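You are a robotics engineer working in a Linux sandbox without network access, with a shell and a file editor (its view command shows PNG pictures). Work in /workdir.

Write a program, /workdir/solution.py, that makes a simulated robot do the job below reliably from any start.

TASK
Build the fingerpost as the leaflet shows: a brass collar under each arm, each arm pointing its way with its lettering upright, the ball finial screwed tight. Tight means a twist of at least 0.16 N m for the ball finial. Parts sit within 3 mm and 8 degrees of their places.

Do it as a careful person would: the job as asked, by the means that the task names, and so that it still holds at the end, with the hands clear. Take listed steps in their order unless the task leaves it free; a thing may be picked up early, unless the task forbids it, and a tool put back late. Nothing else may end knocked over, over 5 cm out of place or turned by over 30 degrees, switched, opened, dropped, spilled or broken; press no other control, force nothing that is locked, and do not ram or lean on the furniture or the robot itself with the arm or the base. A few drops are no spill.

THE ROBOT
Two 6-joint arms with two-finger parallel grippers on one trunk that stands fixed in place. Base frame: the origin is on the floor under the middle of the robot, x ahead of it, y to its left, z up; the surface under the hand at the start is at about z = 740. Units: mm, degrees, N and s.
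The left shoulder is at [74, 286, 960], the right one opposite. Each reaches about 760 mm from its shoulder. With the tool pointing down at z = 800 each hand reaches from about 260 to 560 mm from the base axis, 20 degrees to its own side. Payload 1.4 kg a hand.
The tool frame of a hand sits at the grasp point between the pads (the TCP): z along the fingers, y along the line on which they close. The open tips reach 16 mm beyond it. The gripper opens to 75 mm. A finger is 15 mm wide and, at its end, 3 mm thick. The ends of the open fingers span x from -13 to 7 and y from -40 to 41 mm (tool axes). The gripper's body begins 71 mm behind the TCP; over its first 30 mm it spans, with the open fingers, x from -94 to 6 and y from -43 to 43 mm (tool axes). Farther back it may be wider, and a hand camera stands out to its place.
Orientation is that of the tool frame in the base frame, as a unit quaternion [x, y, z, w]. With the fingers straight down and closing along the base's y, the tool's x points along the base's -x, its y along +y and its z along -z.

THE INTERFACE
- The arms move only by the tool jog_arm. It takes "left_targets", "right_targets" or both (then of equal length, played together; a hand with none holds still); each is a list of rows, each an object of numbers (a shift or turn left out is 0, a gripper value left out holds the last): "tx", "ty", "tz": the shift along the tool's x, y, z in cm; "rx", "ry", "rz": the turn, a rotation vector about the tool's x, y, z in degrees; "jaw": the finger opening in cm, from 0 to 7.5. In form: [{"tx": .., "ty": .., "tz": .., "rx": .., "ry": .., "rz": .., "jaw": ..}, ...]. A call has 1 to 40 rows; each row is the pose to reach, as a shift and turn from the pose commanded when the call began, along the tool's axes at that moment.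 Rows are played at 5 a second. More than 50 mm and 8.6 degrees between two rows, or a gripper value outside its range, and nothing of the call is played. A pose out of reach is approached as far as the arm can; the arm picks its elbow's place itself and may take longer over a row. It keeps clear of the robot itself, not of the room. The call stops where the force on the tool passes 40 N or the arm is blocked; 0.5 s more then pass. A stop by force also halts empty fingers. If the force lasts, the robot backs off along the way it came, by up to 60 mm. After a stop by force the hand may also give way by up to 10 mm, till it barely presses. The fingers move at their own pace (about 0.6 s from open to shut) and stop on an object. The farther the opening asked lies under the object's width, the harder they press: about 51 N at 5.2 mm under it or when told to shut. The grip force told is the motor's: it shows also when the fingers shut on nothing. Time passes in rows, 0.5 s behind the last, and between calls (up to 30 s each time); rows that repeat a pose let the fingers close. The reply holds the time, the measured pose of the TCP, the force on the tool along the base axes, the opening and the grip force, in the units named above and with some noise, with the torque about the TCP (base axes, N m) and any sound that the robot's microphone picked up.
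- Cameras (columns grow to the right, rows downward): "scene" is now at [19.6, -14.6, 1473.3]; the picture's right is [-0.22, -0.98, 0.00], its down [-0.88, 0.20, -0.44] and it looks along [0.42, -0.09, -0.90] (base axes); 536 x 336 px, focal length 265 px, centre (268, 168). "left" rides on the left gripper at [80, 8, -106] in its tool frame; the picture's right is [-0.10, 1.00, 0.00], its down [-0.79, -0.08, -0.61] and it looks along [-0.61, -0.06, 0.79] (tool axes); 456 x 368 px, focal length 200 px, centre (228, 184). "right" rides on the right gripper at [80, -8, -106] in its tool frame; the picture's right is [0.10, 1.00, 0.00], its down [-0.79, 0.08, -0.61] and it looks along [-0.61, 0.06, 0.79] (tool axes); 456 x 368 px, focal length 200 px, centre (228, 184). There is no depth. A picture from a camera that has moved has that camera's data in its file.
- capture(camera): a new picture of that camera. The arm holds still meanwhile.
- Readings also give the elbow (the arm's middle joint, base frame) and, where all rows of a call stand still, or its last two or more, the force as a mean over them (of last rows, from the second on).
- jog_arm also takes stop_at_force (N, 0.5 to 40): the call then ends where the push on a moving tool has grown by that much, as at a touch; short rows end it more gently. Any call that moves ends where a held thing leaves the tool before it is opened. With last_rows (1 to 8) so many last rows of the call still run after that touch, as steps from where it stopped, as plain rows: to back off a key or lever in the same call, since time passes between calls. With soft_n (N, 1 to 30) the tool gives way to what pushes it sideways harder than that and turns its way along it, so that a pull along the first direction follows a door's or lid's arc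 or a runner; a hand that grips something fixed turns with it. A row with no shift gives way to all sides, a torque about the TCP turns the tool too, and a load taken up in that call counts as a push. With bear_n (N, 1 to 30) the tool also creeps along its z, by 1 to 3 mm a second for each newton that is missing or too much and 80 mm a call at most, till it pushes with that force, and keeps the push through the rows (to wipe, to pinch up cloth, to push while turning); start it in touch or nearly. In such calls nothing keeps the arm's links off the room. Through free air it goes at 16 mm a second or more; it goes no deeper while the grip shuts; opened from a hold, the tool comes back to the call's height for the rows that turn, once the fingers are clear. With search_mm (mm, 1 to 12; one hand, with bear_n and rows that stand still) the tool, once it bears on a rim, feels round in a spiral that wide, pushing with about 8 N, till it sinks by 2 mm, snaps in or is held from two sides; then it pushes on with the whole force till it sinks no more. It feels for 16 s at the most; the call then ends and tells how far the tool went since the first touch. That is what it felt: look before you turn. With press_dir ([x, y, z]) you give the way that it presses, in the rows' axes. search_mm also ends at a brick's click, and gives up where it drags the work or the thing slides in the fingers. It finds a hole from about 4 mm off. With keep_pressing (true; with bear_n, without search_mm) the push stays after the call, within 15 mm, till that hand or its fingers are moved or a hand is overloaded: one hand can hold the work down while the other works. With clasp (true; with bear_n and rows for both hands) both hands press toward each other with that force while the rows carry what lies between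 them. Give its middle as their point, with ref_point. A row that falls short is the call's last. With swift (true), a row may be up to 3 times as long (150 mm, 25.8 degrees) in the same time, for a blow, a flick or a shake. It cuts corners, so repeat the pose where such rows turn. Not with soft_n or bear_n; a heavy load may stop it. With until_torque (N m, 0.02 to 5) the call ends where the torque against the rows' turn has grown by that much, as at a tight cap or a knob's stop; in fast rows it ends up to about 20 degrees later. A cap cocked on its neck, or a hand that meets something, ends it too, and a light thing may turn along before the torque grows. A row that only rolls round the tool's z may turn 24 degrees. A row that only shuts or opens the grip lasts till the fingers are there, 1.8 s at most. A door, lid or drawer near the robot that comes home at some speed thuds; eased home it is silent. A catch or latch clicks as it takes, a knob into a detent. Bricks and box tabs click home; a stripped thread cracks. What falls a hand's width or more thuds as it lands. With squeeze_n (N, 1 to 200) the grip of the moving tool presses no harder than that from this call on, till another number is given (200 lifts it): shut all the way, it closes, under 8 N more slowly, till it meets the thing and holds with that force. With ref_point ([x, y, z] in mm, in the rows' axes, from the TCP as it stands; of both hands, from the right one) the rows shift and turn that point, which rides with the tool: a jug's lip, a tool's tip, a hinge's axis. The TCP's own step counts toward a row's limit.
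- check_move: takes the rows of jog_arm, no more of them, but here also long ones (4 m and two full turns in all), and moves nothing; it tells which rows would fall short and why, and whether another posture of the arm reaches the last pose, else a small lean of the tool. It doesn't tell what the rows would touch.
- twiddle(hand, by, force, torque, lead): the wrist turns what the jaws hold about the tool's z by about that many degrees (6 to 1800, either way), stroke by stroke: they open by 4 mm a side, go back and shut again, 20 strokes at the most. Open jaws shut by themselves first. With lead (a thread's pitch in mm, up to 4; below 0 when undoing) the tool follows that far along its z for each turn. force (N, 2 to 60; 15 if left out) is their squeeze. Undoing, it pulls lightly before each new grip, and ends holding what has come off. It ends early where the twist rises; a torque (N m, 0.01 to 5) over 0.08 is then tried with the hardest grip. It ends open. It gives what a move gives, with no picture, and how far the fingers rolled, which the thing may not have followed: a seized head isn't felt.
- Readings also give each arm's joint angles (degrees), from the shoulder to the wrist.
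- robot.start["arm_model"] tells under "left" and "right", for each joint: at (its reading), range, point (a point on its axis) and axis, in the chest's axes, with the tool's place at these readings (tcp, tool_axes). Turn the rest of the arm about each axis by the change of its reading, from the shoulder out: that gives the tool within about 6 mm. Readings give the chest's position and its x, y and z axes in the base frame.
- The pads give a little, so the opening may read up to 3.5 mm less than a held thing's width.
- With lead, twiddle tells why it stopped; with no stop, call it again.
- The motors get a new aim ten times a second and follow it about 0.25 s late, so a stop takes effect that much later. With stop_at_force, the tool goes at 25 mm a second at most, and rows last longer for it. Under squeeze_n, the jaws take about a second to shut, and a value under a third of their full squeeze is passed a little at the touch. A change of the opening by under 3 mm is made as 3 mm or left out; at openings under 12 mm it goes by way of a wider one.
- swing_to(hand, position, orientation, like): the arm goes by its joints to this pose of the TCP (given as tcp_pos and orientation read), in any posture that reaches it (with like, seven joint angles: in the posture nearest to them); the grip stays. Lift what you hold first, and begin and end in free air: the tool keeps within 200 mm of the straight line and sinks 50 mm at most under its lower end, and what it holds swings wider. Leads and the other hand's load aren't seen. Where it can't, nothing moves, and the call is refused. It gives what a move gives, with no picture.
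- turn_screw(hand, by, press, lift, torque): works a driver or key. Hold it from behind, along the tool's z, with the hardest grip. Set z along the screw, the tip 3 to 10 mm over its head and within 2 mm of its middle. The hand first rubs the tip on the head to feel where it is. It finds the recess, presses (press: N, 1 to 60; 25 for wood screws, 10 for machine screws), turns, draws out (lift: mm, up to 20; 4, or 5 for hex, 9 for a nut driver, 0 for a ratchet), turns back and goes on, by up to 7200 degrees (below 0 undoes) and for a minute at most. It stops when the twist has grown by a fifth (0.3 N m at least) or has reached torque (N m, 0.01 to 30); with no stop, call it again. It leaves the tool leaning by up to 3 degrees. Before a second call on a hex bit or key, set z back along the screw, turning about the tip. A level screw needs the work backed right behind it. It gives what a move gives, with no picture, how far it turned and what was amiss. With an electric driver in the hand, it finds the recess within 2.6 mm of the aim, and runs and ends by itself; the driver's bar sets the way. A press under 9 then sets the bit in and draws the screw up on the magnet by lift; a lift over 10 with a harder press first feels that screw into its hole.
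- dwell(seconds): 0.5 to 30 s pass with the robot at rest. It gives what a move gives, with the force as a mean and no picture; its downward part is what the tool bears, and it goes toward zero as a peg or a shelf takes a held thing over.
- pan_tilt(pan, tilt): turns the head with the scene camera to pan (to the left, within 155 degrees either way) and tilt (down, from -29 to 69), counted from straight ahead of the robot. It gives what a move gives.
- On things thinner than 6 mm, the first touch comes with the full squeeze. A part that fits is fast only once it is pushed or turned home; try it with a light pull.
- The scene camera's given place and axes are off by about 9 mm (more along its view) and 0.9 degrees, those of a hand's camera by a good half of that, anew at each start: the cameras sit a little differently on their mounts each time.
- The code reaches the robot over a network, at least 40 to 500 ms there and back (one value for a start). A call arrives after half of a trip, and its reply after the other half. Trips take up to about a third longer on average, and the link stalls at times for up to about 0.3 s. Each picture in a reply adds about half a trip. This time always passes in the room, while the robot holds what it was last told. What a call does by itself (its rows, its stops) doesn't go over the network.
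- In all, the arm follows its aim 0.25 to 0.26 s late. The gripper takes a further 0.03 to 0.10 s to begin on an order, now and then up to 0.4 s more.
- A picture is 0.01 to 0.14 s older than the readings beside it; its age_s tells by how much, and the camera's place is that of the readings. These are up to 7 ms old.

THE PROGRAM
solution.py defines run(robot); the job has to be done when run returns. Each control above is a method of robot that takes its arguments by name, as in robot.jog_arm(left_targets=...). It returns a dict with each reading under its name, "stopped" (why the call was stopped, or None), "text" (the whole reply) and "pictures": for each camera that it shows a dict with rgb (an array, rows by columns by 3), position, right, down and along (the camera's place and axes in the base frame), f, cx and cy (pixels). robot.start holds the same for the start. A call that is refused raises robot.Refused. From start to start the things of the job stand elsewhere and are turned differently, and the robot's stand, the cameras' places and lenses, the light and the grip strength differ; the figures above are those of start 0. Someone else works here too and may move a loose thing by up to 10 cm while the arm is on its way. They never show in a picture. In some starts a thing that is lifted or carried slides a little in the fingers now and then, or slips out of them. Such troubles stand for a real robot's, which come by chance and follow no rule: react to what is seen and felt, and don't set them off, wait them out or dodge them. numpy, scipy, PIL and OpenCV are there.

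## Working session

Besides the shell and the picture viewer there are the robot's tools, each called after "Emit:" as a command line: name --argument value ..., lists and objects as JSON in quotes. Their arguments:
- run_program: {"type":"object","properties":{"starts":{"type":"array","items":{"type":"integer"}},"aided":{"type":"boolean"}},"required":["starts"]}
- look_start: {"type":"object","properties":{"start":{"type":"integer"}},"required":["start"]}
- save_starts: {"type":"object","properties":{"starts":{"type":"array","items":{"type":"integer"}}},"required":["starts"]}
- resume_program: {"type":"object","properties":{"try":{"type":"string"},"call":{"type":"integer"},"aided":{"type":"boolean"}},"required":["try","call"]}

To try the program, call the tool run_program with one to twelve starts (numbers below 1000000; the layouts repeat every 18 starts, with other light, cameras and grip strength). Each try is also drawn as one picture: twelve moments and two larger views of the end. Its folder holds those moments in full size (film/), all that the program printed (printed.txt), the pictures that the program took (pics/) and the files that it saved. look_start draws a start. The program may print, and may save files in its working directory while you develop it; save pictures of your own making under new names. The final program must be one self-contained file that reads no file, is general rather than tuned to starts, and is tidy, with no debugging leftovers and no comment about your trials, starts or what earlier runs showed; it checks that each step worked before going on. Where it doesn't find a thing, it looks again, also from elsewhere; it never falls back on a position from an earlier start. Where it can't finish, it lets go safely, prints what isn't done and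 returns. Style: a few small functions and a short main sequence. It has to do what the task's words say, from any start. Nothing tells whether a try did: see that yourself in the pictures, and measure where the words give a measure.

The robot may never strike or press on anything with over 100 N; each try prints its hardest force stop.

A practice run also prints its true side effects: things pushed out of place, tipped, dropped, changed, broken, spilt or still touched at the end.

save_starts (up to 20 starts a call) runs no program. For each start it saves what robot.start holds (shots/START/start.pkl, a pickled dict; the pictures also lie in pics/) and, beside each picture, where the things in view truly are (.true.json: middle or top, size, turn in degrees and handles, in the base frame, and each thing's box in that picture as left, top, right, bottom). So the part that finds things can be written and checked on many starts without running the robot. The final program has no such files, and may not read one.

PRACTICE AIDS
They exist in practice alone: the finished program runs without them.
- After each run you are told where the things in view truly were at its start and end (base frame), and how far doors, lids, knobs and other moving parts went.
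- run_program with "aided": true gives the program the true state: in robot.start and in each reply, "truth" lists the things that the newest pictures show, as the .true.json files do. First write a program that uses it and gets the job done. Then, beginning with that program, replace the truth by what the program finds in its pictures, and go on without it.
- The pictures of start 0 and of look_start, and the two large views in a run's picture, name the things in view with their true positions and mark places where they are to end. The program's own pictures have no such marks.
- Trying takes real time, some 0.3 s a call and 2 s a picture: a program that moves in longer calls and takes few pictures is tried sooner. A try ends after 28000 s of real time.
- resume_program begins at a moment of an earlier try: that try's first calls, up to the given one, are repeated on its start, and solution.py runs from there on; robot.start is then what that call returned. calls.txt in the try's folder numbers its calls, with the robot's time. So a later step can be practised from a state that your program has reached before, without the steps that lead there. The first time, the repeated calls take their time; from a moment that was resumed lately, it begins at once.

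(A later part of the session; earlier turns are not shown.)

Emit:
run_program --starts '[100,101,102,103,104,105,106,107,108,109,110,111]'

```text
start 100: the program ran to its end; ended at 1366 s after 672 calls; force stops 0; side effects: none; picture: runs/039_start100/film.png
truly, at the start (base frame, mm): iron signpost foot middle [374.0, 92.0, 762.0], turned -58.0 degrees; square post middle [438.0, -290.0, 758.0], turned 90.0 degrees; brass collar middle [334.0, -258.0, 750.0], turned -92.0 degrees; blue sign arm middle [496.0, 316.0, 757.0], turned -90.0 degrees; brass collar middle [348.0, -420.0, 750.0], turned 90.0 degrees; yellow sign arm middle [322.0, 316.0, 757.0], turned -90.0 degrees; brass collar middle [438.0, -360.0, 750.0], turned 90.0 degrees; brass collar middle [438.0, -420.0, 750.0], turned 90.0 degrees; red sign arm middle [380.0, 316.0, 757.0], turned -90.0 degrees; brass collar middle [457.0, -183.0, 746.0], turned -90.0 degrees; white sign arm middle [438.0, 316.0, 757.0], turned -90.0 degrees; ball finial middle [752.0, -254.0, 755.0], turned 130.0 degrees; collar tray middle [438.0, -355.0, 746.0], turned -90.0 degrees; sign arm tray middle [438.0, 315.0, 746.0], turned -90.0 degrees; orange t-shirt middle [597.0, -640.0, 775.0], its own corners (two of the hem, then the upper outer ends) [[516.0, -635.0, 742.0], [592.0, -617.0, 741.0], [613.0, -738.0, 741.0], [536.0, -567.0, 743.0]], the middle of its top edge [689.0, -693.0, 742.0], 17% lying open
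truly, at the end (base frame, mm): iron signpost foot middle [386.0, -2.0, 762.0], turned 0.0 degrees; square post middle [386.0, -2.0, 869.0], turned -179.0 degrees; brass collar middle [386.0, -2.0, 828.0], turned -128.0 degrees; blue sign arm middle [445.0, -1.0, 809.0], turned 1.0 degrees; brass collar middle [386.0, -2.0, 904.0], turned -175.0 degrees; yellow sign arm middle [327.0, -3.0, 847.0], turned -179.0 degrees; brass collar middle [386.0, -2.0, 866.0], turned 173.0 degrees; green sign arm middle [386.0, -61.0, 885.0], turned -89.0 degrees; brass collar middle [386.0, -2.0, 942.0], turned 162.0 degrees; red sign arm middle [445.0, -1.0, 923.0], turned 1.0 degrees; brass collar middle [386.0, -2.0, 790.0], turned -51.0 degrees; white sign arm middle [327.0, -4.0, 960.0], turned -179.0 degrees; ball finial middle [386.0, -2.0, 996.0], turned -141.0 degrees; collar tray middle [439.0, -355.0, 746.0], turned -90.0 degrees; sign arm tray middle [438.0, 315.0, 746.0], turned -90.0 degrees; orange t-shirt middle [597.0, -640.0, 775.0], its own corners (two of the hem, then the upper outer ends) [[516.0, -635.0, 742.0], [592.0, -617.0, 741.0], [613.0, -738.0, 741.0], [536.0, -567.0, 743.0]], the middle of its top edge [689.0, -693.0, 742.0], 17% lying open
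The fingerpost is built.

start 101: the program ran to its end; ended at 1706 s after 707 calls; force stops 0; side effects: none; picture: runs/039_start101/film.png
truly, at the start (base frame, mm): iron signpost foot middle [523.0, -6.0, 762.0], turned 142.0 degrees; square post middle [488.0, -240.0, 758.0], turned 90.0 degrees; brass collar middle [452.0, -123.0, 746.0], turned -76.0 degrees; blue sign arm middle [539.0, 355.0, 757.0], turned -90.0 degrees; brass collar middle [398.0, -370.0, 750.0], turned 90.0 degrees; yellow sign arm middle [365.0, 356.0, 757.0], turned -90.0 degrees; brass collar middle [488.0, -310.0, 750.0], turned 90.0 degrees; green sign arm middle [637.0, 213.0, 753.0], turned -136.0 degrees; brass collar middle [488.0, -370.0, 750.0], turned 90.0 degrees; red sign arm middle [423.0, 355.0, 757.0], turned -90.0 degrees; brass collar middle [636.0, -171.0, 746.0], turned -22.0 degrees; white sign arm middle [481.0, 355.0, 757.0], turned -90.0 degrees; ball finial middle [719.0, -262.0, 755.0], turned -86.0 degrees; collar tray middle [488.0, -305.0, 746.0], turned -90.0 degrees; sign arm tray middle [481.0, 354.0, 746.0], turned -90.0 degrees
truly, at the end (base frame, mm): iron signpost foot middle [391.0, 1.0, 762.0], turned 179.0 degrees; square post middle [391.0, 1.0, 869.0], turned 180.0 degrees; brass collar middle [391.0, 1.0, 790.0], turned -121.0 degrees; blue sign arm middle [332.0, 2.0, 809.0], turned 179.0 degrees; brass collar middle [391.0, 1.0, 904.0], turned -169.0 degrees; yellow sign arm middle [451.0, 0.0, 847.0], turned -1.0 degrees; brass collar middle [391.0, 1.0, 866.0], turned 167.0 degrees; green sign arm middle [392.0, 60.0, 885.0], turned 89.0 degrees; brass collar middle [392.0, 1.0, 942.0], turned 135.0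 degrees; red sign arm middle [332.0, 1.0, 923.0], turned 180.0 degrees; brass collar middle [391.0, 1.0, 828.0], turned -61.0 degrees; white sign arm middle [451.0, 0.0, 960.0], turned 0.0 degrees; ball finial middle [392.0, 1.0, 996.0], turned -173.0 degrees; sign arm tray middle [481.0, 354.0, 746.0], turned -90.0 degrees; collar tray middle [481.0, -304.0, 746.0], turned -88.0 degrees; orange t-shirt middle [647.0, -590.0, 775.0], its own corners (two of the hem, then the upper outer ends) [[567.0, -585.0, 742.0], [642.0, -567.0, 741.0], [664.0, -688.0, 741.0], [587.0, -517.0, 743.0]], the middle of its top edge [739.0, -642.0, 742.0], 17% lying open
The fingerpost is built.

start 102: the program ran to its end; ended at 1690 s after 773 calls; force stops 0; side effects: none; picture: runs/039_start102/film.png
truly, at the start (base frame, mm): iron signpost foot middle [586.0, 40.0, 762.0], turned 62.0 degrees; square post middle [488.0, -190.0, 758.0], turned 90.0 degrees; brass collar middle [402.0, -52.0, 746.0], turned 146.0 degrees; blue sign arm middle [550.0, 430.0, 757.0], turned -85.0 degrees; brass collar middle [398.0, -320.0, 750.0], turned 90.0 degrees; yellow sign arm middle [377.0, 414.0, 757.0], turned -85.0 degrees; brass collar middle [488.0, -260.0, 750.0], turned 90.0 degrees; green sign arm middle [608.0, 436.0, 757.0], turned -85.0 degrees; brass collar middle [488.0, -320.0, 750.0], turned 90.0 degrees; red sign arm middle [435.0, 419.0, 757.0], turned -85.0 degrees; brass collar middle [485.0, -95.0, 746.0], turned -48.0 degrees; white sign arm middle [492.0, 425.0, 757.0], turned -85.0 degrees; ball finial middle [690.0, -183.0, 755.0], turned 97.0 degrees; sign arm tray middle [492.0, 424.0, 746.0], turned -85.0 degrees; collar tray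 middle [488.0, -255.0, 746.0], turned -90.0 degrees; orange t-shirt middle [647.0, -540.0, 775.0], its own corners (two of the hem, then the upper outer ends) [[567.0, -535.0, 742.0], [642.0, -517.0, 741.0], [664.0, -638.0, 741.0], [586.0, -467.0, 743.0]], the middle of its top edge [739.0, -592.0, 742.0], 17% lying open
truly, at the end (base frame, mm): iron signpost foot middle [391.0, 59.0, 762.0], turned 88.0 degrees; square post middle [391.0, 59.0, 869.0], turned 179.0 degrees; brass collar middle [391.0, 60.0, 790.0], turned 135.0 degrees; blue sign arm middle [392.0, 118.0, 809.0], turned 89.0 degrees; brass collar middle [391.0, 59.0, 904.0], turned -135.0 degrees; yellow sign arm middle [389.0, 0.0, 847.0], turned -91.0 degrees; brass collar middle [391.0, 59.0, 866.0], turned 168.0 degrees; green sign arm middle [450.0, 58.0, 885.0], turned -1.0 degrees; brass collar middle [391.0, 59.0, 942.0], turned -139.0 degrees; red sign arm middle [392.0, 118.0, 923.0], turned 89.0 degrees; brass collar middle [390.0, 59.0, 828.0], turned 41.0 degrees; white sign arm middle [390.0, 0.0, 960.0], turned -91.0 degrees; ball finial middle [391.0, 59.0, 996.0], turned 178.0 degrees; sign arm tray middle [494.0, 424.0, 746.0], turned -85.0 degrees; collar tray middle [489.0, -254.0, 746.0], turned -90.0 degrees; orange t-shirt middle [647.0, -540.0, 775.0], its own corners (two of the hem, then the upper outer ends) [[567.0, -535.0, 742.0], [642.0, -517.0, 741.0], [664.0, -638.0, 741.0], [586.0, -467.0, 743.0]], the middle of its top edge [739.0, -592.0, 742.0], 17% lying open
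fit the collar under the yellow arm: the collar part is not where it was
The fingerpost is built.

start 103: the program ran to its end; ended at 2518 s after 1164 calls; force stops 0; side effects: none; picture: runs/039_start103/film.png
truly, at the start (base frame, mm): iron signpost foot middle [533.0, 152.0, 762.0], turned 133.0 degrees; square post middle [488.0, -190.0, 758.0], turned 90.0 degrees; brass collar middle [560.0, -229.0, 750.0], turned -68.0 degrees; blue sign arm middle [542.0, 387.0, 757.0], turned -86.0 degrees; brass collar middle [398.0, -320.0, 750.0], turned 90.0 degrees; yellow sign arm middle [368.0, 374.0, 757.0], turned -86.0 degrees; brass collar middle [488.0, -260.0, 750.0], turned 90.0 degrees; green sign arm middle [643.0, 510.0, 753.0], turned 136.0 degrees; brass collar middle [488.0, -320.0, 750.0], turned 90.0 degrees; red sign arm middle [426.0, 378.0, 757.0], turned -86.0 degrees; brass collar middle [464.0, -85.0, 746.0], turned 17.0 degrees; white sign arm middle [484.0, 383.0, 757.0], turned -86.0 degrees; ball finial middle [627.0, -343.0, 759.0], turned 177.0 degrees; collar tray middle [488.0, -255.0, 746.0], turned -90.0 degrees; sign arm tray middle [484.0, 382.0, 746.0], turned -86.0 degrees; orange t-shirt middle [647.0, -540.0, 775.0], its own corners (two of the hem, then the upper outer ends) [[566.0, -535.0, 742.0], [642.0, -517.0, 741.0], [663.0, -638.0, 741.0], [586.0, -467.0, 743.0]], the middle of its top edge [739.0, -593.0, 742.0], 17% lying open
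truly, at the end (base frame, mm): iron signpost foot middle [387.0, 20.0, 762.0], turned 179.0 degrees; blue sign arm middle [328.0, 21.0, 809.0], turned 179.0 degrees; green sign arm middle [387.0, 79.0, 885.0], turned 89.0 degrees; brass collar middle [387.0, 20.0, 942.0], turned 131.0 degrees; red sign arm middle [328.0, 20.0, 923.0], turned -180.0 degrees; white sign arm middle [446.0, 21.0, 960.0], turned 1.0 degrees; ball finial middle [387.0, 20.0, 996.0], turned -113.0 degrees; sign arm tray middle [485.0, 382.0, 746.0], turned -86.0 degrees; collar tray middle [488.0, -255.0, 746.0], turned -90.0 degrees; orange t-shirt middle [647.0, -540.0, 775.0], its own corners (two of the hem, then the upper outer ends) [[566.0, -535.0, 742.0], [642.0, -517.0, 741.0], [663.0, -638.0, 741.0], [586.0, -467.0, 743.0]], the middle of its top edge [739.0, -593.0, 742.0], 17% lying open
fit the post: the post part does not go on
fit the green arm: the right arm falls short
screw the finial tight: the finial does not get tight
The fingerpost is built.

start 104: the program ran to its end; ended at 1532 s after 724 calls; force stops 0; side effects: none; picture: runs/039_start104/film.png
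truly, at the start (base frame, mm): iron signpost foot middle [527.0, 150.0, 762.0], turned -87.0 degrees; square post middle [501.0, -181.0, 758.0], turned 94.0 degrees; brass collar middle [643.0, -163.0, 750.0], turned 171.0 degrees; blue sign arm middle [537.0, 436.0, 757.0], turned -90.0 degrees; brass collar middle [420.0, -317.0, 750.0], turned 94.0 degrees; yellow sign arm middle [363.0, 436.0, 757.0], turned -90.0 degrees; brass collar middle [506.0, -251.0, 750.0], turned 94.0 degrees; green sign arm middle [738.0, 338.0, 753.0], turned -107.0 degrees; brass collar middle [510.0, -311.0, 750.0], turned 94.0 degrees; red sign arm middle [421.0, 436.0, 757.0], turned -90.0 degrees; brass collar middle [513.0, -57.0, 746.0], turned -13.0 degrees; white sign arm middle [479.0, 436.0, 757.0], turned -90.0 degrees; ball finial middle [642.0, -279.0, 759.0], turned -87.0 degrees; sign arm tray middle [479.0, 435.0, 746.0], turned -90.0 degrees; collar tray middle [505.0, -246.0, 746.0], turned -86.0 degrees; orange t-shirt middle [647.0, -540.0, 775.0], its own corners (two of the hem, then the upper outer ends) [[567.0, -535.0, 742.0], [642.0, -517.0, 741.0], [664.0, -638.0, 741.0], [586.0, -467.0, 743.0]], the middle of its top edge [739.0, -592.0, 742.0], 17% lying open
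truly, at the end (base frame, mm): iron signpost foot middle [389.0, 0.0, 762.0], turned -90.0 degrees; square post middle [389.0, 0.0, 869.0], turned 180.0 degrees; blue sign arm middle [388.0, -59.0, 809.0], turned -90.0 degrees; brass collar middle [389.0, 0.0, 904.0], turned -176.0 degrees; yellow sign arm middle [389.0, 59.0, 847.0], turned 90.0 degrees; green sign arm middle [330.0, 0.0, 885.0], turned 180.0 degrees; brass collar middle [510.0, -311.0, 750.0], turned 94.0 degrees; red sign arm middle [542.0, 173.0, 811.0], turned 42.0 degrees; white sign arm middle [478.0, 445.0, 757.0], turned -91.0 degrees; ball finial middle [648.0, -279.0, 759.0], turned -23.0 degrees; sign arm tray middle [478.0, 445.0, 746.0], turned -91.0 degrees; orange t-shirt middle [647.0, -540.0, 775.0], its own corners (two of the hem, then the upper outer ends) [[567.0, -535.0, 742.0], [642.0, -517.0, 741.0], [664.0, -638.0, 741.0], [586.0, -467.0, 743.0]], the middle of its top edge [739.0, -592.0, 742.0], 17% lying open; collar tray middle [506.0, -246.0, 746.0], turned -86.0 degrees
fit the green arm: stopped in row 2 (left hand): the held thing left the tool; the commanded pose is now the measured one
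fit the red arm: stopped in row 4 (left hand): the held thing left the tool; the commanded pose is now the measured one
fit the red arm: no way to take the red part
fit the red arm: no way to take the red part
fit the red arm: no way to take the red part
fit the red arm: no way to take the red part
fit the red arm: the left arm falls short
Not done: fit the red arm, fit the collar under the white arm, fit the white arm, screw the finial tight, move the hands clear

start 105: the program ran to its end; ended at 1666 s after 794 calls; force stops 0; side effects: none; picture: runs/039_start105/film.png
truly, at the start (base frame, mm): iron signpost foot middle [515.0, 24.0, 762.0], turned 177.0 degrees; square post middle [435.0, -200.0, 758.0], turned 91.0 degrees; brass collar middle [374.0, -269.0, 750.0], turned -99.0 degrees; blue sign arm middle [497.0, 423.0, 757.0], turned -94.0 degrees; brass collar middle [346.0, -331.0, 750.0], turned 91.0 degrees; yellow sign arm middle [324.0, 434.0, 757.0], turned -94.0 degrees; brass collar middle [436.0, -270.0, 750.0], turned 91.0 degrees; green sign arm middle [696.0, 544.0, 753.0], turned 102.0 degrees; brass collar middle [436.0, -330.0, 750.0], turned 91.0 degrees; red sign arm middle [382.0, 431.0, 757.0], turned -94.0 degrees; brass collar middle [374.0, -80.0, 746.0], turned -28.0 degrees; white sign arm middle [439.0, 427.0, 757.0], turned -94.0 degrees; ball finial middle [672.0, -166.0, 755.0], turned 60.0 degrees; collar tray middle [435.0, -265.0, 746.0], turned -89.0 degrees; sign arm tray middle [439.0, 426.0, 746.0], turned -94.0 degrees
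truly, at the end (base frame, mm): iron signpost foot middle [385.0, 38.0, 762.0], turned 178.0 degrees; square post middle [385.0, 38.0, 869.0], turned 179.0 degrees; brass collar middle [385.0, 37.0, 828.0], turned 1.0 degrees; blue sign arm middle [326.0, 39.0, 809.0], turned 179.0 degrees; brass collar middle [385.0, 37.0, 904.0], turned -155.0 degrees; yellow sign arm middle [444.0, 36.0, 847.0], turned -1.0 degrees; brass collar middle [385.0, 37.0, 866.0], turned 174.0 degrees; green sign arm middle [387.0, 96.0, 885.0], turned 89.0 degrees; brass collar middle [385.0, 37.0, 942.0], turned 153.0 degrees; red sign arm middle [326.0, 39.0, 923.0], turned 179.0 degrees; brass collar middle [386.0, 38.0, 790.0], turned -35.0 degrees; white sign arm middle [445.0, 36.0, 960.0], turned -1.0 degrees; ball finial middle [385.0, 38.0, 996.0], turned 77.0 degrees; sign arm tray middle [439.0, 426.0, 746.0], turned -94.0 degrees; orange t-shirt middle [597.0, -540.0, 775.0], its own corners (two of the hem, then the upper outer ends) [[517.0, -535.0, 742.0], [592.0, -517.0, 741.0], [614.0, -638.0, 741.0], [536.0, -467.0, 743.0]], the middle of its top edge [689.0, -592.0, 742.0], 17% lying open; collar tray middle [440.0, -264.0, 746.0], turned -89.0 degrees
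The fingerpost is built.

start 106: the program ran to its end; ended at 1979 s after 972 calls; force stops 0; side effects: none; picture: runs/039_start106/film.png
truly, at the start (base frame, mm): iron signpost foot middle [462.0, -4.0, 762.0], turned -12.0 degrees; square post middle [452.0, -193.0, 758.0], turned 93.0 degrees; brass collar middle [334.0, -37.0, 746.0], turned 78.0 degrees; blue sign arm middle [490.0, 409.0, 757.0], turned -101.0 degrees; brass collar middle [369.0, -328.0, 750.0], turned 93.0 degrees; yellow sign arm middle [319.0, 443.0, 757.0], turned -101.0 degrees; brass collar middle [456.0, -263.0, 750.0], turned 93.0 degrees; green sign arm middle [562.0, 380.0, 757.0], turned 75.0 degrees; brass collar middle [459.0, -323.0, 750.0], turned 93.0 degrees; red sign arm middle [376.0, 432.0, 757.0], turned -101.0 degrees; brass collar middle [537.0, -105.0, 746.0], turned 95.0 degrees; white sign arm middle [433.0, 420.0, 757.0], turned -101.0 degrees; ball finial middle [594.0, -341.0, 759.0], turned 44.0 degrees; collar tray middle [456.0, -258.0, 746.0], turned -87.0 degrees; sign arm tray middle [433.0, 419.0, 746.0], turned -101.0 degrees
truly, at the end (base frame, mm): iron signpost foot middle [413.0, 58.0, 762.0], turned 90.0 degrees; square post middle [413.0, 58.0, 869.0], turned -179.0 degrees; brass collar middle [413.0, 58.0, 790.0], turned 33.0 degrees; blue sign arm middle [413.0, 117.0, 809.0], turned 90.0 degrees; brass collar middle [413.0, 57.0, 904.0], turned -152.0 degrees; yellow sign arm middle [414.0, -1.0, 847.0], turned -89.0 degrees; brass collar middle [413.0, 58.0, 866.0], turned -179.0 degrees; green sign arm middle [472.0, 58.0, 885.0], turned 1.0 degrees; brass collar middle [413.0, 57.0, 942.0], turned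 -113.0 degrees; red sign arm middle [413.0, 117.0, 923.0], turned 91.0 degrees; brass collar middle [413.0, 57.0, 828.0], turned 173.0 degrees; white sign arm middle [415.0, -2.0, 960.0], turned -89.0 degrees; ball finial middle [413.0, 57.0, 996.0], turned -131.0 degrees; sign arm tray middle [436.0, 419.0, 746.0], turned -101.0 degrees; orange t-shirt middle [597.0, -540.0, 775.0], its own corners (two of the hem, then the upper outer ends) [[516.0, -535.0, 742.0], [592.0, -517.0, 741.0], [613.0, -638.0, 741.0], [536.0, -467.0, 743.0]], the middle of its top edge [689.0, -593.0, 742.0], 17% lying open; collar tray middle [456.0, -258.0, 746.0], turned -87.0 degrees
fit the post: stopped in row 1 (left hand): the held thing left the tool; the commanded pose is now the measured one
fit the post: the post part does not go on
The fingerpost is built.

start 107: the program ran to its end; ended at 1609 s after 779 calls; force stops 0; side effects: none; picture: runs/039_start107/film.png
truly, at the start (base frame, mm): iron signpost foot middle [529.0, -65.0, 762.0], turned 49.0 degrees; square post middle [438.0, -340.0, 758.0], turned 90.0 degrees; brass collar middle [511.0, -184.0, 746.0], turned -153.0 degrees; blue sign arm middle [494.0, 268.0, 757.0], turned -89.0 degrees; brass collar middle [348.0, -470.0, 750.0], turned 90.0 degrees; yellow sign arm middle [320.0, 265.0, 757.0], turned -89.0 degrees; brass collar middle [438.0, -410.0, 750.0], turned 90.0 degrees; green sign arm middle [632.0, 131.0, 753.0], turned -95.0 degrees; brass collar middle [438.0, -470.0, 750.0], turned 90.0 degrees; red sign arm middle [378.0, 266.0, 757.0], turned -89.0 degrees; brass collar middle [430.0, -193.0, 746.0], turned 77.0 degrees; white sign arm middle [436.0,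 267.0, 757.0], turned -89.0 degrees; ball finial middle [635.0, -312.0, 755.0], turned -44.0 degrees; sign arm tray middle [436.0, 266.0, 746.0], turned -89.0 degrees; collar tray middle [438.0, -405.0, 746.0], turned -90.0 degrees
truly, at the end (base frame, mm): iron signpost foot middle [387.0, 0.0, 762.0], turned 2.0 degrees; yellow sign arm middle [328.0, -1.0, 847.0], turned -178.0 degrees; green sign arm middle [388.0, -58.0, 885.0], turned -88.0 degrees; brass collar middle [386.0, 1.0, 942.0], turned 169.0 degrees; red sign arm middle [446.0, 3.0, 923.0], turned 2.0 degrees; white sign arm middle [327.0, -2.0, 960.0], turned -177.0 degrees; ball finial middle [386.0, 0.0, 996.0], turned -77.0 degrees; collar tray middle [439.0, -405.0, 746.0], turned -90.0 degrees; sign arm tray middle [436.0, 266.0, 746.0], turned -89.0 degrees; orange t-shirt middle [597.0, -690.0, 775.0], its own corners (two of the hem, then the upper outer ends) [[517.0, -685.0, 742.0], [592.0, -667.0, 741.0], [614.0, -788.0, 741.0], [537.0, -617.0, 743.0]], the middle of its top edge [689.0, -742.0, 742.0], 17% lying open
screw the finial tight: stopped in row 26 (right hand): the held thing left the tool; the commanded pose is now the measured one
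The fingerpost is built.

start 108: the program ran to its end; ended at 1678 s after 793 calls; force stops 0; side effects: none; picture: runs/039_start108/film.png
truly, at the start (base frame, mm): iron signpost foot middle [417.0, -120.0, 762.0], turned 105.0 degrees; square post middle [388.0, -340.0, 758.0], turned 90.0 degrees; brass collar middle [491.0, -276.0, 746.0], turned 131.0 degrees; blue sign arm middle [436.0, 268.0, 757.0], turned -94.0 degrees; brass collar middle [298.0, -470.0, 750.0], turned 90.0 degrees; yellow sign arm middle [263.0, 279.0, 757.0], turned -94.0 degrees; brass collar middle [388.0, -410.0, 750.0], turned 90.0 degrees; green sign arm middle [646.0, 355.0, 753.0], turned 60.0 degrees; brass collar middle [388.0, -470.0, 750.0], turned 90.0 degrees; red sign arm middle [321.0, 275.0, 757.0], turned -94.0 degrees; brass collar middle [495.0, -374.0, 750.0], turned -175.0 degrees; white sign arm middle [378.0, 272.0, 757.0], turned -94.0 degrees; ball finial middle [514.0, -483.0, 759.0], turned 48.0 degrees; collar tray middle [388.0, -405.0, 746.0], turned -90.0 degrees; sign arm tray middle [378.0, 271.0, 746.0], turned -94.0 degrees; fingerpost leaflet middle [701.0, -101.0, 873.0], turned -98.0 degrees
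truly, at the end (base frame, mm): iron signpost foot middle [385.0, 1.0, 762.0], turned 90.0 degrees; square post middle [385.0, 1.0, 869.0], turned -179.0 degrees; brass collar middle [385.0, 2.0, 790.0], turned -103.0 degrees; blue sign arm middle [384.0, 60.0, 809.0], turned 90.0 degrees; brass collar middle [385.0, 1.0, 942.0], turned -76.0 degrees; yellow sign arm middle [385.0, -58.0, 847.0], turned -90.0 degrees; brass collar middle [385.0, 1.0, 866.0], turned -149.0 degrees; green sign arm middle [444.0, 1.0, 885.0], turned 0.0 degrees; brass collar middle [385.0, 1.0, 904.0], turned -143.0 degrees; red sign arm middle [384.0, 60.0, 923.0], turned 91.0 degrees; brass collar middle [385.0, 1.0, 828.0], turned -90.0 degrees; white sign arm middle [386.0, -58.0, 959.0], turned -89.0 degrees; ball finial middle [385.0, 0.0, 996.0], turned 44.0 degrees; collar tray middle [389.0, -405.0, 746.0], turned -90.0 degrees; sign arm tray middle [379.0, 271.0, 746.0], turned -94.0 degrees; orange t-shirt middle [547.0, -690.0, 775.0], its own corners (two of the hem, then the upper outer ends) [[467.0, -685.0, 742.0], [542.0, -667.0, 741.0], [564.0, -788.0, 741.0], [487.0, -617.0, 743.0]], the middle of its top edge [639.0, -742.0, 742.0], 17% lying open
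fit the red arm: stopped in row 4 (left hand): the held thing left the tool; the commanded pose is now the measured one
screw the finial tight: stopped in row 5 (right hand): the held thing left the tool; the commanded pose is now the measured one
The fingerpost is built.

start 109: the program ran to its end; ended at 1754 s after 860 calls; force stops 0; side effects: none; picture: runs/039_start109/film.png
truly, at the start (base frame, mm): iron signpost foot middle [416.0, 42.0, 762.0], turned -14.0 degrees; square post middle [388.0, -240.0, 758.0], turned 90.0 degrees; brass collar middle [286.0, -299.0, 750.0], turned 2.0 degrees; blue sign arm middle [440.0, 374.0, 757.0], turned -94.0 degrees; brass collar middle [298.0, -370.0, 750.0], turned 90.0 degrees; yellow sign arm middle [267.0, 386.0, 757.0], turned -94.0 degrees; brass collar middle [388.0, -310.0, 750.0], turned 90.0 degrees; green sign arm middle [503.0, 343.0, 757.0], turned 95.0 degrees; brass collar middle [388.0, -370.0, 750.0], turned 90.0 degrees; red sign arm middle [325.0, 382.0, 757.0], turned -94.0 degrees; brass collar middle [341.0, -296.0, 750.0], turned -21.0 degrees; white sign arm middle [383.0, 378.0, 757.0], turned -94.0 degrees; ball finial middle [660.0, -219.0, 755.0], turned -79.0 degrees; sign arm tray middle [382.0, 377.0, 746.0], turned -94.0 degrees; collar tray middle [388.0, -305.0, 746.0], turned -90.0 degrees; fingerpost leaflet middle [698.0, 143.0, 873.0], turned -87.0 degrees
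truly, at the end (base frame, mm): iron signpost foot middle [382.0, -1.0, 762.0], turned -2.0 degrees; square post middle [382.0, -1.0, 869.0], turned 179.0 degrees; brass collar middle [382.0, -1.0, 828.0], turned 144.0 degrees; blue sign arm middle [441.0, -2.0, 809.0], turned -1.0 degrees; brass collar middle [382.0, -1.0, 942.0], turned -178.0 degrees; yellow sign arm middle [323.0, 0.0, 847.0], turned 179.0 degrees; brass collar middle [383.0, -1.0, 866.0], turned -132.0 degrees; green sign arm middle [381.0, -60.0, 885.0], turned -91.0 degrees; brass collar middle [382.0, -1.0, 904.0], turned -116.0 degrees; red sign arm middle [442.0, -2.0, 923.0], turned -1.0 degrees; brass collar middle [382.0, -1.0, 790.0], turned 21.0 degrees; white sign arm middle [323.0, -1.0, 960.0], turned 180.0 degrees; ball finial middle [382.0, -1.0, 996.0], turned 57.0 degrees; sign arm tray middle [382.0, 377.0, 746.0], turned -94.0 degrees; collar tray middle [389.0, -305.0, 746.0], turned -90.0 degrees; orange t-shirt middle [547.0, -590.0, 775.0], its own corners (two of the hem, then the upper outer ends) [[466.0, -585.0, 742.0], [542.0, -567.0, 741.0], [563.0, -688.0, 741.0], [486.0, -517.0, 743.0]], the middle of its top edge [639.0, -643.0, 742.0], 17% lying open
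fit the green arm: stopped in row 8 (left hand): the held thing left the tool; the commanded pose is now the measured one
The fingerpost is built.

start 110: the program ran to its end; ended at 1689 s after 835 calls; force stops 0; side effects: none; picture: runs/039_start110/film.png
truly, at the start (base frame, mm): iron signpost foot middle [470.0, -65.0, 762.0], turned 48.0 degrees; square post middle [386.0, -338.0, 758.0], turned 90.0 degrees; brass collar middle [402.0, -232.0, 746.0], turned 48.0 degrees; blue sign arm middle [446.0, 266.0, 757.0], turned -90.0 degrees; brass collar middle [297.0, -469.0, 750.0], turned 90.0 degrees; yellow sign arm middle [272.0, 266.0, 757.0], turned -90.0 degrees; brass collar middle [386.0, -408.0, 750.0], turned 90.0 degrees; green sign arm middle [623.0, 299.0, 753.0], turned -64.0 degrees; brass collar middle [387.0, -468.0, 750.0], turned 90.0 degrees; red sign arm middle [330.0, 266.0, 757.0], turned -90.0 degrees; brass collar middle [483.0, -226.0, 746.0], turned 138.0 degrees; white sign arm middle [388.0, 266.0, 757.0], turned -90.0 degrees; ball finial middle [521.0, -472.0, 759.0], turned -109.0 degrees; collar tray middle [386.0, -403.0, 746.0], turned -90.0 degrees; sign arm tray middle [388.0, 265.0, 746.0], turned -90.0 degrees; fingerpost leaflet middle [721.0, -193.0, 873.0], turned -88.0 degrees
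truly, at the end (base frame, mm): iron signpost foot middle [385.0, 1.0, 762.0], turned 90.0 degrees; square post middle [385.0, 1.0, 869.0], turned -179.0 degrees; brass collar middle [386.0, 1.0, 790.0], turned 107.0 degrees; blue sign arm middle [384.0, 60.0, 809.0], turned 91.0 degrees; brass collar middle [385.0, 1.0, 942.0], turned -74.0 degrees; yellow sign arm middle [386.0, -58.0, 847.0], turned -89.0 degrees; brass collar middle [385.0, 1.0, 866.0], turned -168.0 degrees; green sign arm middle [444.0, 1.0, 885.0], turned 1.0 degrees; brass collar middle [385.0, 1.0, 904.0], turned -171.0 degrees; red sign arm middle [384.0, 59.0, 923.0], turned 91.0 degrees; brass collar middle [385.0, 0.0, 828.0], turned 168.0 degrees; white sign arm middle [386.0, -59.0, 959.0], turned -89.0 degrees; ball finial middle [385.0, 0.0, 996.0], turned -81.0 degrees; collar tray middle [383.0, -406.0, 746.0], turned -91.0 degrees; sign arm tray middle [388.0, 265.0, 746.0], turned -90.0 degrees; orange t-shirt middle [547.0, -690.0, 775.0], its own corners (two of the hem, then the upper outer ends) [[466.0, -685.0, 742.0], [542.0, -667.0, 741.0], [563.0, -788.0, 741.0], [486.0, -617.0, 743.0]], the middle of its top edge [639.0, -743.0, 742.0], 17% lying open
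find the parts: the pictures of the foot do not agree
fit the post: the foot part is not where it was
fit the post: stopped in row 4 (right hand): the held thing left the tool; the commanded pose is now the measured one
The fingerpost is built.

start 111: the program ran to its end; ended at 1495 s after 729 calls; force stops 0; side effects: none; picture: runs/039_start111/film.png
truly, at the start (base frame, mm): iron signpost foot middle [513.0, -17.0, 762.0], turned 157.0 degrees; square post middle [488.0, -290.0, 758.0], turned 90.0 degrees; brass collar middle [631.0, -177.0, 746.0], turned 46.0 degrees; blue sign arm middle [537.0, 346.0, 757.0], turned -89.0 degrees; brass collar middle [398.0, -420.0, 750.0], turned 90.0 degrees; yellow sign arm middle [363.0, 343.0, 757.0], turned -89.0 degrees; brass collar middle [488.0, -360.0, 750.0], turned 90.0 degrees; green sign arm middle [805.0, 313.0, 753.0], turned 14.0 degrees; brass collar middle [488.0, -420.0, 750.0], turned 90.0 degrees; red sign arm middle [421.0, 344.0, 757.0], turned -89.0 degrees; brass collar middle [403.0, -134.0, 746.0], turned 63.0 degrees; white sign arm middle [479.0, 345.0, 757.0], turned -89.0 degrees; ball finial middle [627.0, -440.0, 759.0], turned 85.0 degrees; sign arm tray middle [479.0, 344.0, 746.0], turned -89.0 degrees; collar tray middle [488.0, -355.0, 746.0], turned -90.0 degrees
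truly, at the end (base frame, mm): iron signpost foot middle [387.0, -1.0, 762.0], turned 92.0 degrees; square post middle [387.0, -2.0, 869.0], turned -178.0 degrees; brass collar middle [387.0, -1.0, 828.0], turned 66.0 degrees; blue sign arm middle [385.0, 58.0, 809.0], turned 92.0 degrees; brass collar middle [387.0, -2.0, 904.0], turned -176.0 degrees; yellow sign arm middle [389.0, -60.0, 847.0], turned -88.0 degrees; brass collar middle [387.0, -2.0, 866.0], turned 168.0 degrees; green sign arm middle [446.0, 1.0, 885.0], turned 2.0 degrees; brass collar middle [387.0, -2.0, 942.0], turned -135.0 degrees; red sign arm middle [385.0, 57.0, 923.0], turned 92.0 degrees; brass collar middle [387.0, -1.0, 790.0], turned 7.0 degrees; white sign arm middle [390.0, -61.0, 959.0], turned -87.0 degrees; ball finial middle [387.0, -2.0, 996.0], turned -125.0 degrees; sign arm tray middle [479.0, 344.0, 746.0], turned -89.0 degrees; collar tray middle [490.0, -355.0, 746.0], turned -90.0 degrees; orange t-shirt middle [647.0, -640.0, 775.0], its own corners (two of the hem, then the upper outer ends) [[566.0, -635.0, 742.0], [642.0, -617.0, 741.0], [663.0, -738.0, 741.0], [586.0, -567.0, 743.0]], the middle of its top edge [739.0, -693.0, 742.0], 17% lying open
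The fingerpost is built.
```

```bash
cd /workdir; ls runs/039_start104 runs/039_start104/film; ls runs/039_start104/pics | wc -l; cat runs/039_start104/printed.txt; wc -l runs/039_start104/calls.txt; sed -n '560,724p' runs/039_start104/calls.txt | cut -c1-150
```

```text
runs/039_start104:
calls.txt
film
film.png
pics
printed.txt
solution.py

runs/039_start104/film:
00_0s.png
01_54s.png
02_134s.png
03_209s.png
04_326s.png
05_637s.png
06_730s.png
07_1003s.png
08_1135s.png
09_1267s.png
10_1436s.png
11_1532s.png
316
fit the green arm: stopped in row 2 (left hand): the held thing left the tool; the commanded pose is now the measured one
fit the red arm: stopped in row 4 (left hand): the held thing left the tool; the commanded pose is now the measured one
fit the red arm: no way to take the red part
fit the red arm: no way to take the red part
fit the red arm: no way to take the red part
fit the red arm: no way to take the red part
fit the red arm: the left arm falls short
Not done: fit the red arm, fit the collar under the white arm, fit the white arm, screw the finial tight, move the hands clear
724 runs/039_start104/calls.txt
560 1072.8 s jog_arm
561 1073.8 s jog_arm
562 1074.7 s jog_arm
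563 1076.2 s jog_arm
564 1077.3 s jog_arm
565 1079.1 s jog_arm
566 1082.0 s jog_arm
567 1082.2 s capture
568 1088.5 s jog_arm
569 1088.7 s capture
570 1093.9 s jog_arm
571 1097.2 s jog_arm
572 1097.5 s capture
573 1103.2 s jog_arm
574 1104.4 s jog_arm
575 1105.3 s jog_arm
576 1105.5 s capture
577 1107.2 s jog_arm
578 1108.1 s jog_arm
579 1109.4 s jog_arm
580 1110.3 s jog_arm
581 1111.5 s jog_arm
582 1113.3 s jog_arm
583 1114.2 s jog_arm
584 1115.5 s jog_arm
585 1117.2 s jog_arm
586 1121.5 s jog_arm
587 1122.7 s pan_tilt
588 1122.9 s capture
589 1128.4 s jog_arm
590 1128.6 s capture
591 1134.0 s jog_arm
592 1135.2 s pan_tilt
593 1135.4 s capture
594 1142.6 s jog_arm
595 1145.7 s jog_arm
596 1145.9 s capture
597 1150.4 s jog_arm
598 1153.7 s jog_arm
599 1157.3 s jog_arm
600 1160.6 s jog_arm
601 1160.8 s capture
602 1166.3 s jog_arm
603 1170.0 s jog_arm
604 1170.2 s capture
605 1175.8 s jog_arm
606 1179.2 s jog_arm
607 1179.4 s capture
608 1186.5 s jog_arm
609 1186.7 s capture
610 1196.2 s jog_arm
611 1197.4 s pan_tilt
612 1197.6 s capture
613 1203.5 s jog_arm
614 1203.8 s capture
615 1209.4 s jog_arm
616 1210.6 s pan_tilt
617 1210.8 s capture
618 1219.2 s jog_arm
619 1219.5 s capture
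620 1224.7 s jog_arm
621 1228.4 s jog_arm
622 1231.5 s jog_arm
623 1231.7 s capture
624 1237.0 s jog_arm
625 1237.2 s capture
626 1243.0 s jog_arm
627 1246.3 s jog_arm
628 1246.5 s capture
629 1251.3 s jog_arm
630 1254.7 s jog_arm
631 1254.8 s capture
632 1265.8 s jog_arm
633 1266.9 s pan_tilt
634 1267.1 s capture
635 1272.5 s jog_arm
636 1272.7 s capture
637 1277.2 s jog_arm
638 1278.4 s pan_tilt
639 1278.6 s capture
640 1288.0 s jog_arm
641 1288.2 s capture
642 1293.0 s jog_arm
643 1296.7 s jog_arm
644 1300.5 s jog_arm
645 1304.0 s jog_arm
646 1304.2 s capture
647 1310.2 s jog_arm
648 1314.9 s jog_arm
649 1315.1 s capture
650 1321.6 s jog_arm
651 1325.7 s jog_arm
652 1325.9 s capture
653 1332.0 s jog_arm
654 1336.1 s jog_arm
655 1336.3 s capture
656 1347.5 s jog_arm
657 1350.7 s jog_arm
658 1351.9 s pan_tilt
659 1352.1 s capture
660 1357.5 s jog_arm
661 1357.6 s capture
662 1362.4 s jog_arm
663 1363.6 s pan_tilt
664 1363.8 s capture
665 1371.5 s jog_arm
666 1375.0 s jog_arm
667 1375.2 s capture
668 1379.8 s jog_arm
669 1383.0 s jog_arm
670 1387.4 s jog_arm
671 1390.5 s jog_arm
672 1390.7 s capture
673 1395.5 s jog_arm
674 1395.7 s capture
675 1401.5 s jog_arm
676 1404.7 s jog_arm
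677 1404.8 s capture
678 1407.5 s jog_arm
679 1407.7 s capture
680 1419.0 s jog_arm
681 1422.1 s jog_arm
682 1423.3 s pan_tilt
683 1423.5 s capture
684 1429.1 s jog_arm
685 1429.3 s capture
686 1434.4 s jog_arm
687 1435.6 s pan_tilt
688 1435.8 s capture
689 1445.3 s jog_arm
690 1449.3 s jog_arm
691 1449.5 s capture
692 1453.9 s jog_arm
693 1457.2 s jog_arm
694 1462.4 s jog_arm
695 1462.6 s capture
696 1469.0 s jog_arm
697 1469.2 s capture
698 1475.1 s jog_arm
699 1478.8 s jog_arm
700 1479.0 s capture
701 1481.7 s jog_arm
702 1481.9 s capture
703 1497.5 s jog_arm
704 1498.5 s jog_arm
705 1499.6 s jog_arm
706 1499.8 s capture
707 1501.5 s jog_arm
708 1502.5 s jog_arm
709 1503.4 s jog_arm
710 1504.5 s jog_arm
711 1505.4 s jog_arm
712 1506.3 s jog_arm
713 1507.4 s jog_arm
714 1508.9 s jog_arm
715 1509.9 s jog_arm
716 1515.3 s jog_arm
717 1519.0 s jog_arm
718 1519.2 s capture
719 1521.0 s jog_arm
720 1521.9 s jog_arm
721 1523.5 s jog_arm
722 1524.6 s jog_arm
723 1526.1 s jog_arm
724 1531.5 s jog_arm
```

View /workdir/runs/039_start104/film.png

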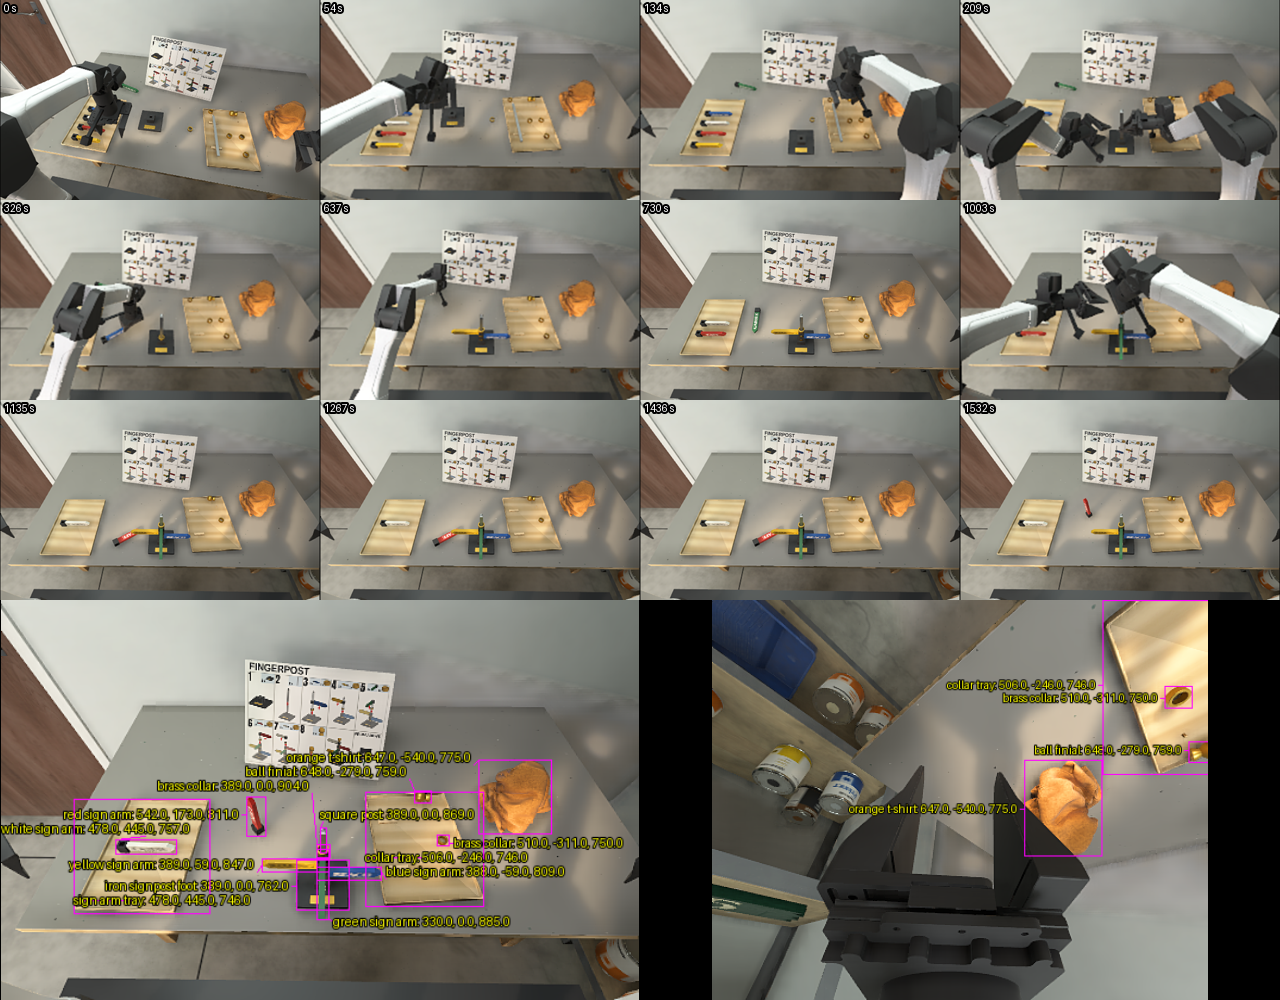

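```bash
cd /workdir/dev; cat t15.py; ls ../runs/039_start104/pics | sed -n '215,316p' | grep png | tr '\n' ' '; cat ../runs/039_start103/calls.txt | wc -l
```

```text
from pic import *
import sys
ims=[]
for f in sys.argv[1:]:
    d=load('/workdir/runs/'+f); t=d['thing']
    ims.append(cv2.resize(draw(d['view'],[t],2,gam=.6),None,fx=.7,fy=.7,interpolation=cv2.INTER_AREA))
sheet(ims,2)
592_right.png 595_left.png 597_left.png 599_left.png 604_left.png 621_left.png 623_left.png 626_left.png 630_left.png 643_scene.png 645_right.png 648_scene.png 651_right.png 656_left.png 659_left.png 662_left.png 664_left.png 668_scene.png 670_right.png 673_scene.png 675_right.png 679_left.png 681_left.png 684_left.png 687_left.png 690_scene.png 692_right.png 695_scene.png 697_right.png 702_left.png 705_left.png 708_left.png 711_left.png 716_scene.png 718_right.png 721_scene.png 724_right.png 729_left.png 731_left.png 734_left.png 736_left.png 740_scene.png 742_right.png 745_scene.png 748_right.png 752_left.png 754_left.png 757_left.png 759_left.png 763_left.png 776_left.png 1164
```

```bash
cd /workdir/dev; export OMP_NUM_THREADS=1; python - <<'E'
import cv2,numpy as np
P='/workdir/runs/039_start104/pics/'
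fs=['648_scene','651_right','656_left','659_left','662_left','664_left','763_left','776_left']
ims=[cv2.resize(cv2.imread(P+f+'.png'),(456,368)) for f in fs]
cv2.imwrite('/workdir/pics/s104.png',np.vstack([np.hstack(ims[:4]),np.hstack(ims[4:])]))
E
```

```text
(no output)
```

View /workdir/pics/s104.png

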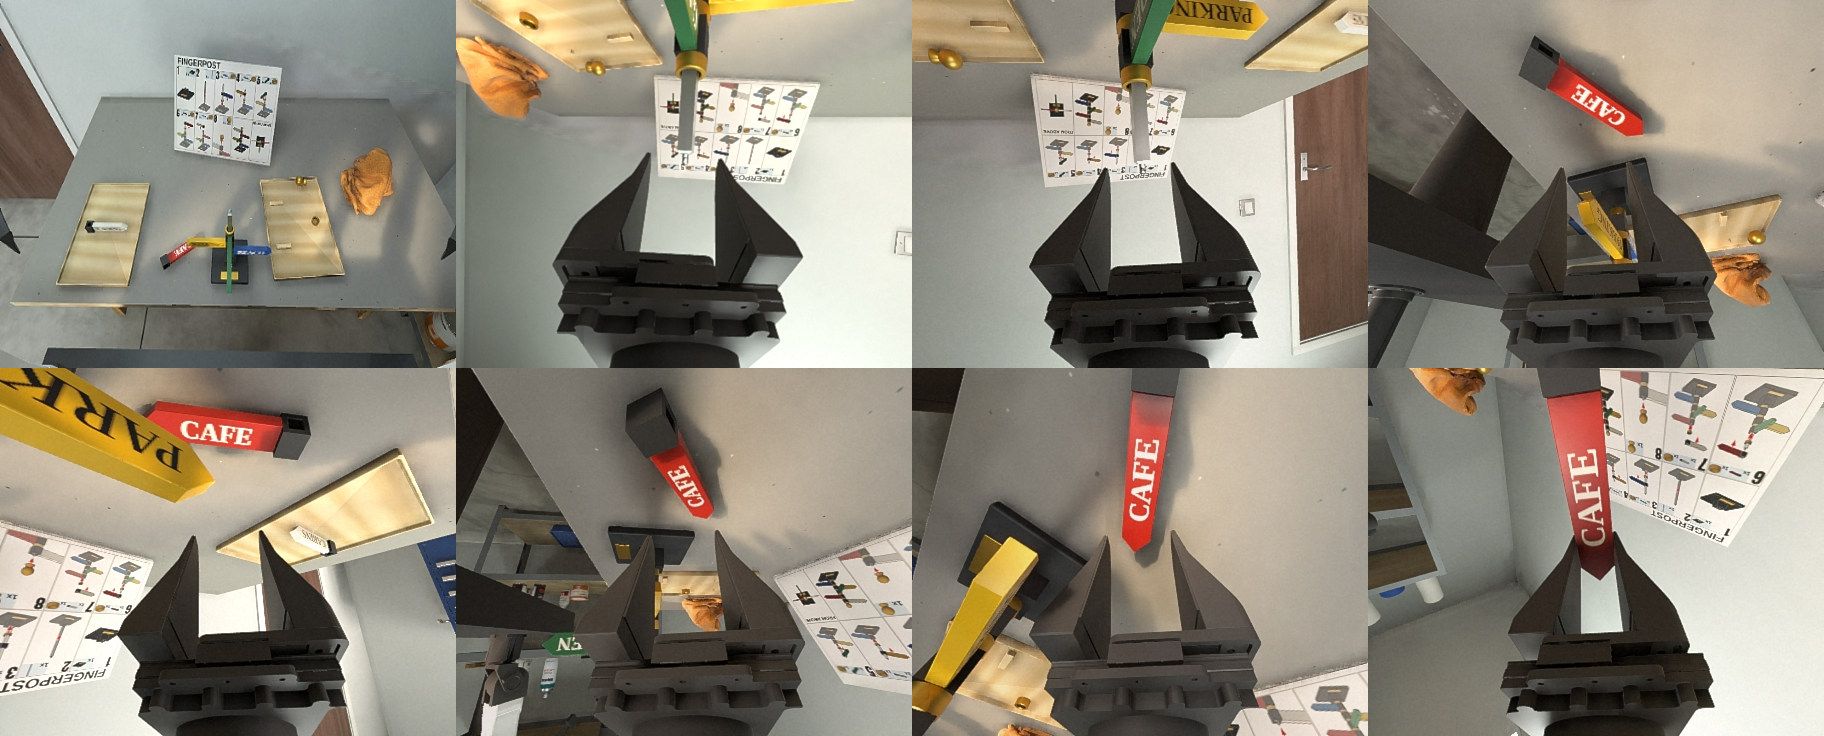

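```bash
cd /workdir; for s in 103 106; do echo == $s; python - <<E
L=[l.split() for l in open('runs/039_start$s/calls.txt')]
out=[];n=0
for l in L:
    if l[3]=='jog_arm': n+=1
    else:
        if n: out.append(str(n)); n=0
        out.append('C' if l[3]=='capture' else '[P%s]'%l[0])
print(' '.join(out),n)
E
done
```

```text
== 103
2 [P3] C 1 C 1 C 1 C 1 C 1 C 1 C 1 C 1 C 3 C 1 C 1 C 1 C 1 C 1 C 1 C 1 C 1 [P40] C [P42] C 1 C 4 C 19 C 2 C 1 C 1 C 1 C 3 C 14 C 2 C 13 C 2 C 10 C 2 C 10 C 2 C 10 C 2 C 10 C 2 C 9 C 1 C 19 [P206] C 2 C 2 [P213] C 1 C 2 C 2 C 2 C 1 C 1 C 1 C 3 C 12 C 2 C 11 C 2 C 9 C 2 C 10 C 2 C 9 C 2 C 11 C 2 C 11 C 1 C 1 C 3 C 13 C C 13 C 2 C 1 C 1 C 3 C 14 C 1 C 13 C 2 C 1 C 4 C 11 C C 13 C 2 C 1 C 1 C 3 C 14 C C 14 C 2 C 1 C 3 C 16 C C 3 C C 13 C 2 C 1 C 1 C 3 C 16 C 1 C 1 C 3 C 15 C 2 C 4 C 14 [P612] C 1 C 1 [P617] C 2 C 3 C 3 C 1 C 1 C 3 C 14 C 2 C 5 C 2 C 14 C 3 C 1 C 4 C 14 C C 4 C C 13 C 2 C 1 C 1 C 3 C 13 C 1 C 3 C 1 C 13 C 2 C 1 C 4 C 11 C C 3 C C 13 C 2 C 1 C 1 C 3 C 15 C C 2 C C 13 C 2 C 1 C 3 C 12 C 7 C 1 C 4 C 15 C C 4 C C 193 [P1115] C 2 C 1 [P1121] C 1 C 4 C 21 C 9 C 1 [P1163] C 0
== 106
2 [P3] C 1 C 1 C 1 C 1 C 1 C 1 C 1 C 1 C 3 C 1 C 1 C 1 C 1 C 1 C 1 C 1 C 1 [P40] C [P42] C 2 C 6 C 10 [P64] C 2 C 6 C 16 C 2 C 1 C 1 C 1 C 3 C 11 C 2 C 12 C 2 C 9 C 2 C 9 C 2 C 9 C 2 C 10 C 2 C 11 C 2 C 16 [P221] C 2 C 1 [P227] C 1 C 2 C 3 C 4 C 14 C 3 C 1 C 2 C 1 C 3 C 12 C 2 C 14 C 1 C 1 C 4 C 11 C C 13 C 3 C 1 C 1 C 4 C 11 C 1 C 13 C 2 C 1 C 3 C 13 C C 4 C C 13 C 3 C 1 C 2 C 3 C 11 C 1 C 1 C 3 C 12 C C 14 C 2 C 1 C 4 C 13 C C 3 C C 13 C 2 C 1 C 1 C 3 C 14 C 1 C 1 C 3 C 10 C C 13 C 2 C 1 C 4 C 9 C C 13 C 2 C 1 C 1 C 3 C 15 C 1 C 13 C 2 C 1 C 5 C 11 C C 13 C 3 C 1 C 1 C 3 C 16 C 1 C 1 C 3 C 13 C C 14 C 2 C 1 C 4 C 13 C 7 C 1 C 5 C 11 C C 133 C 9 C 2
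```

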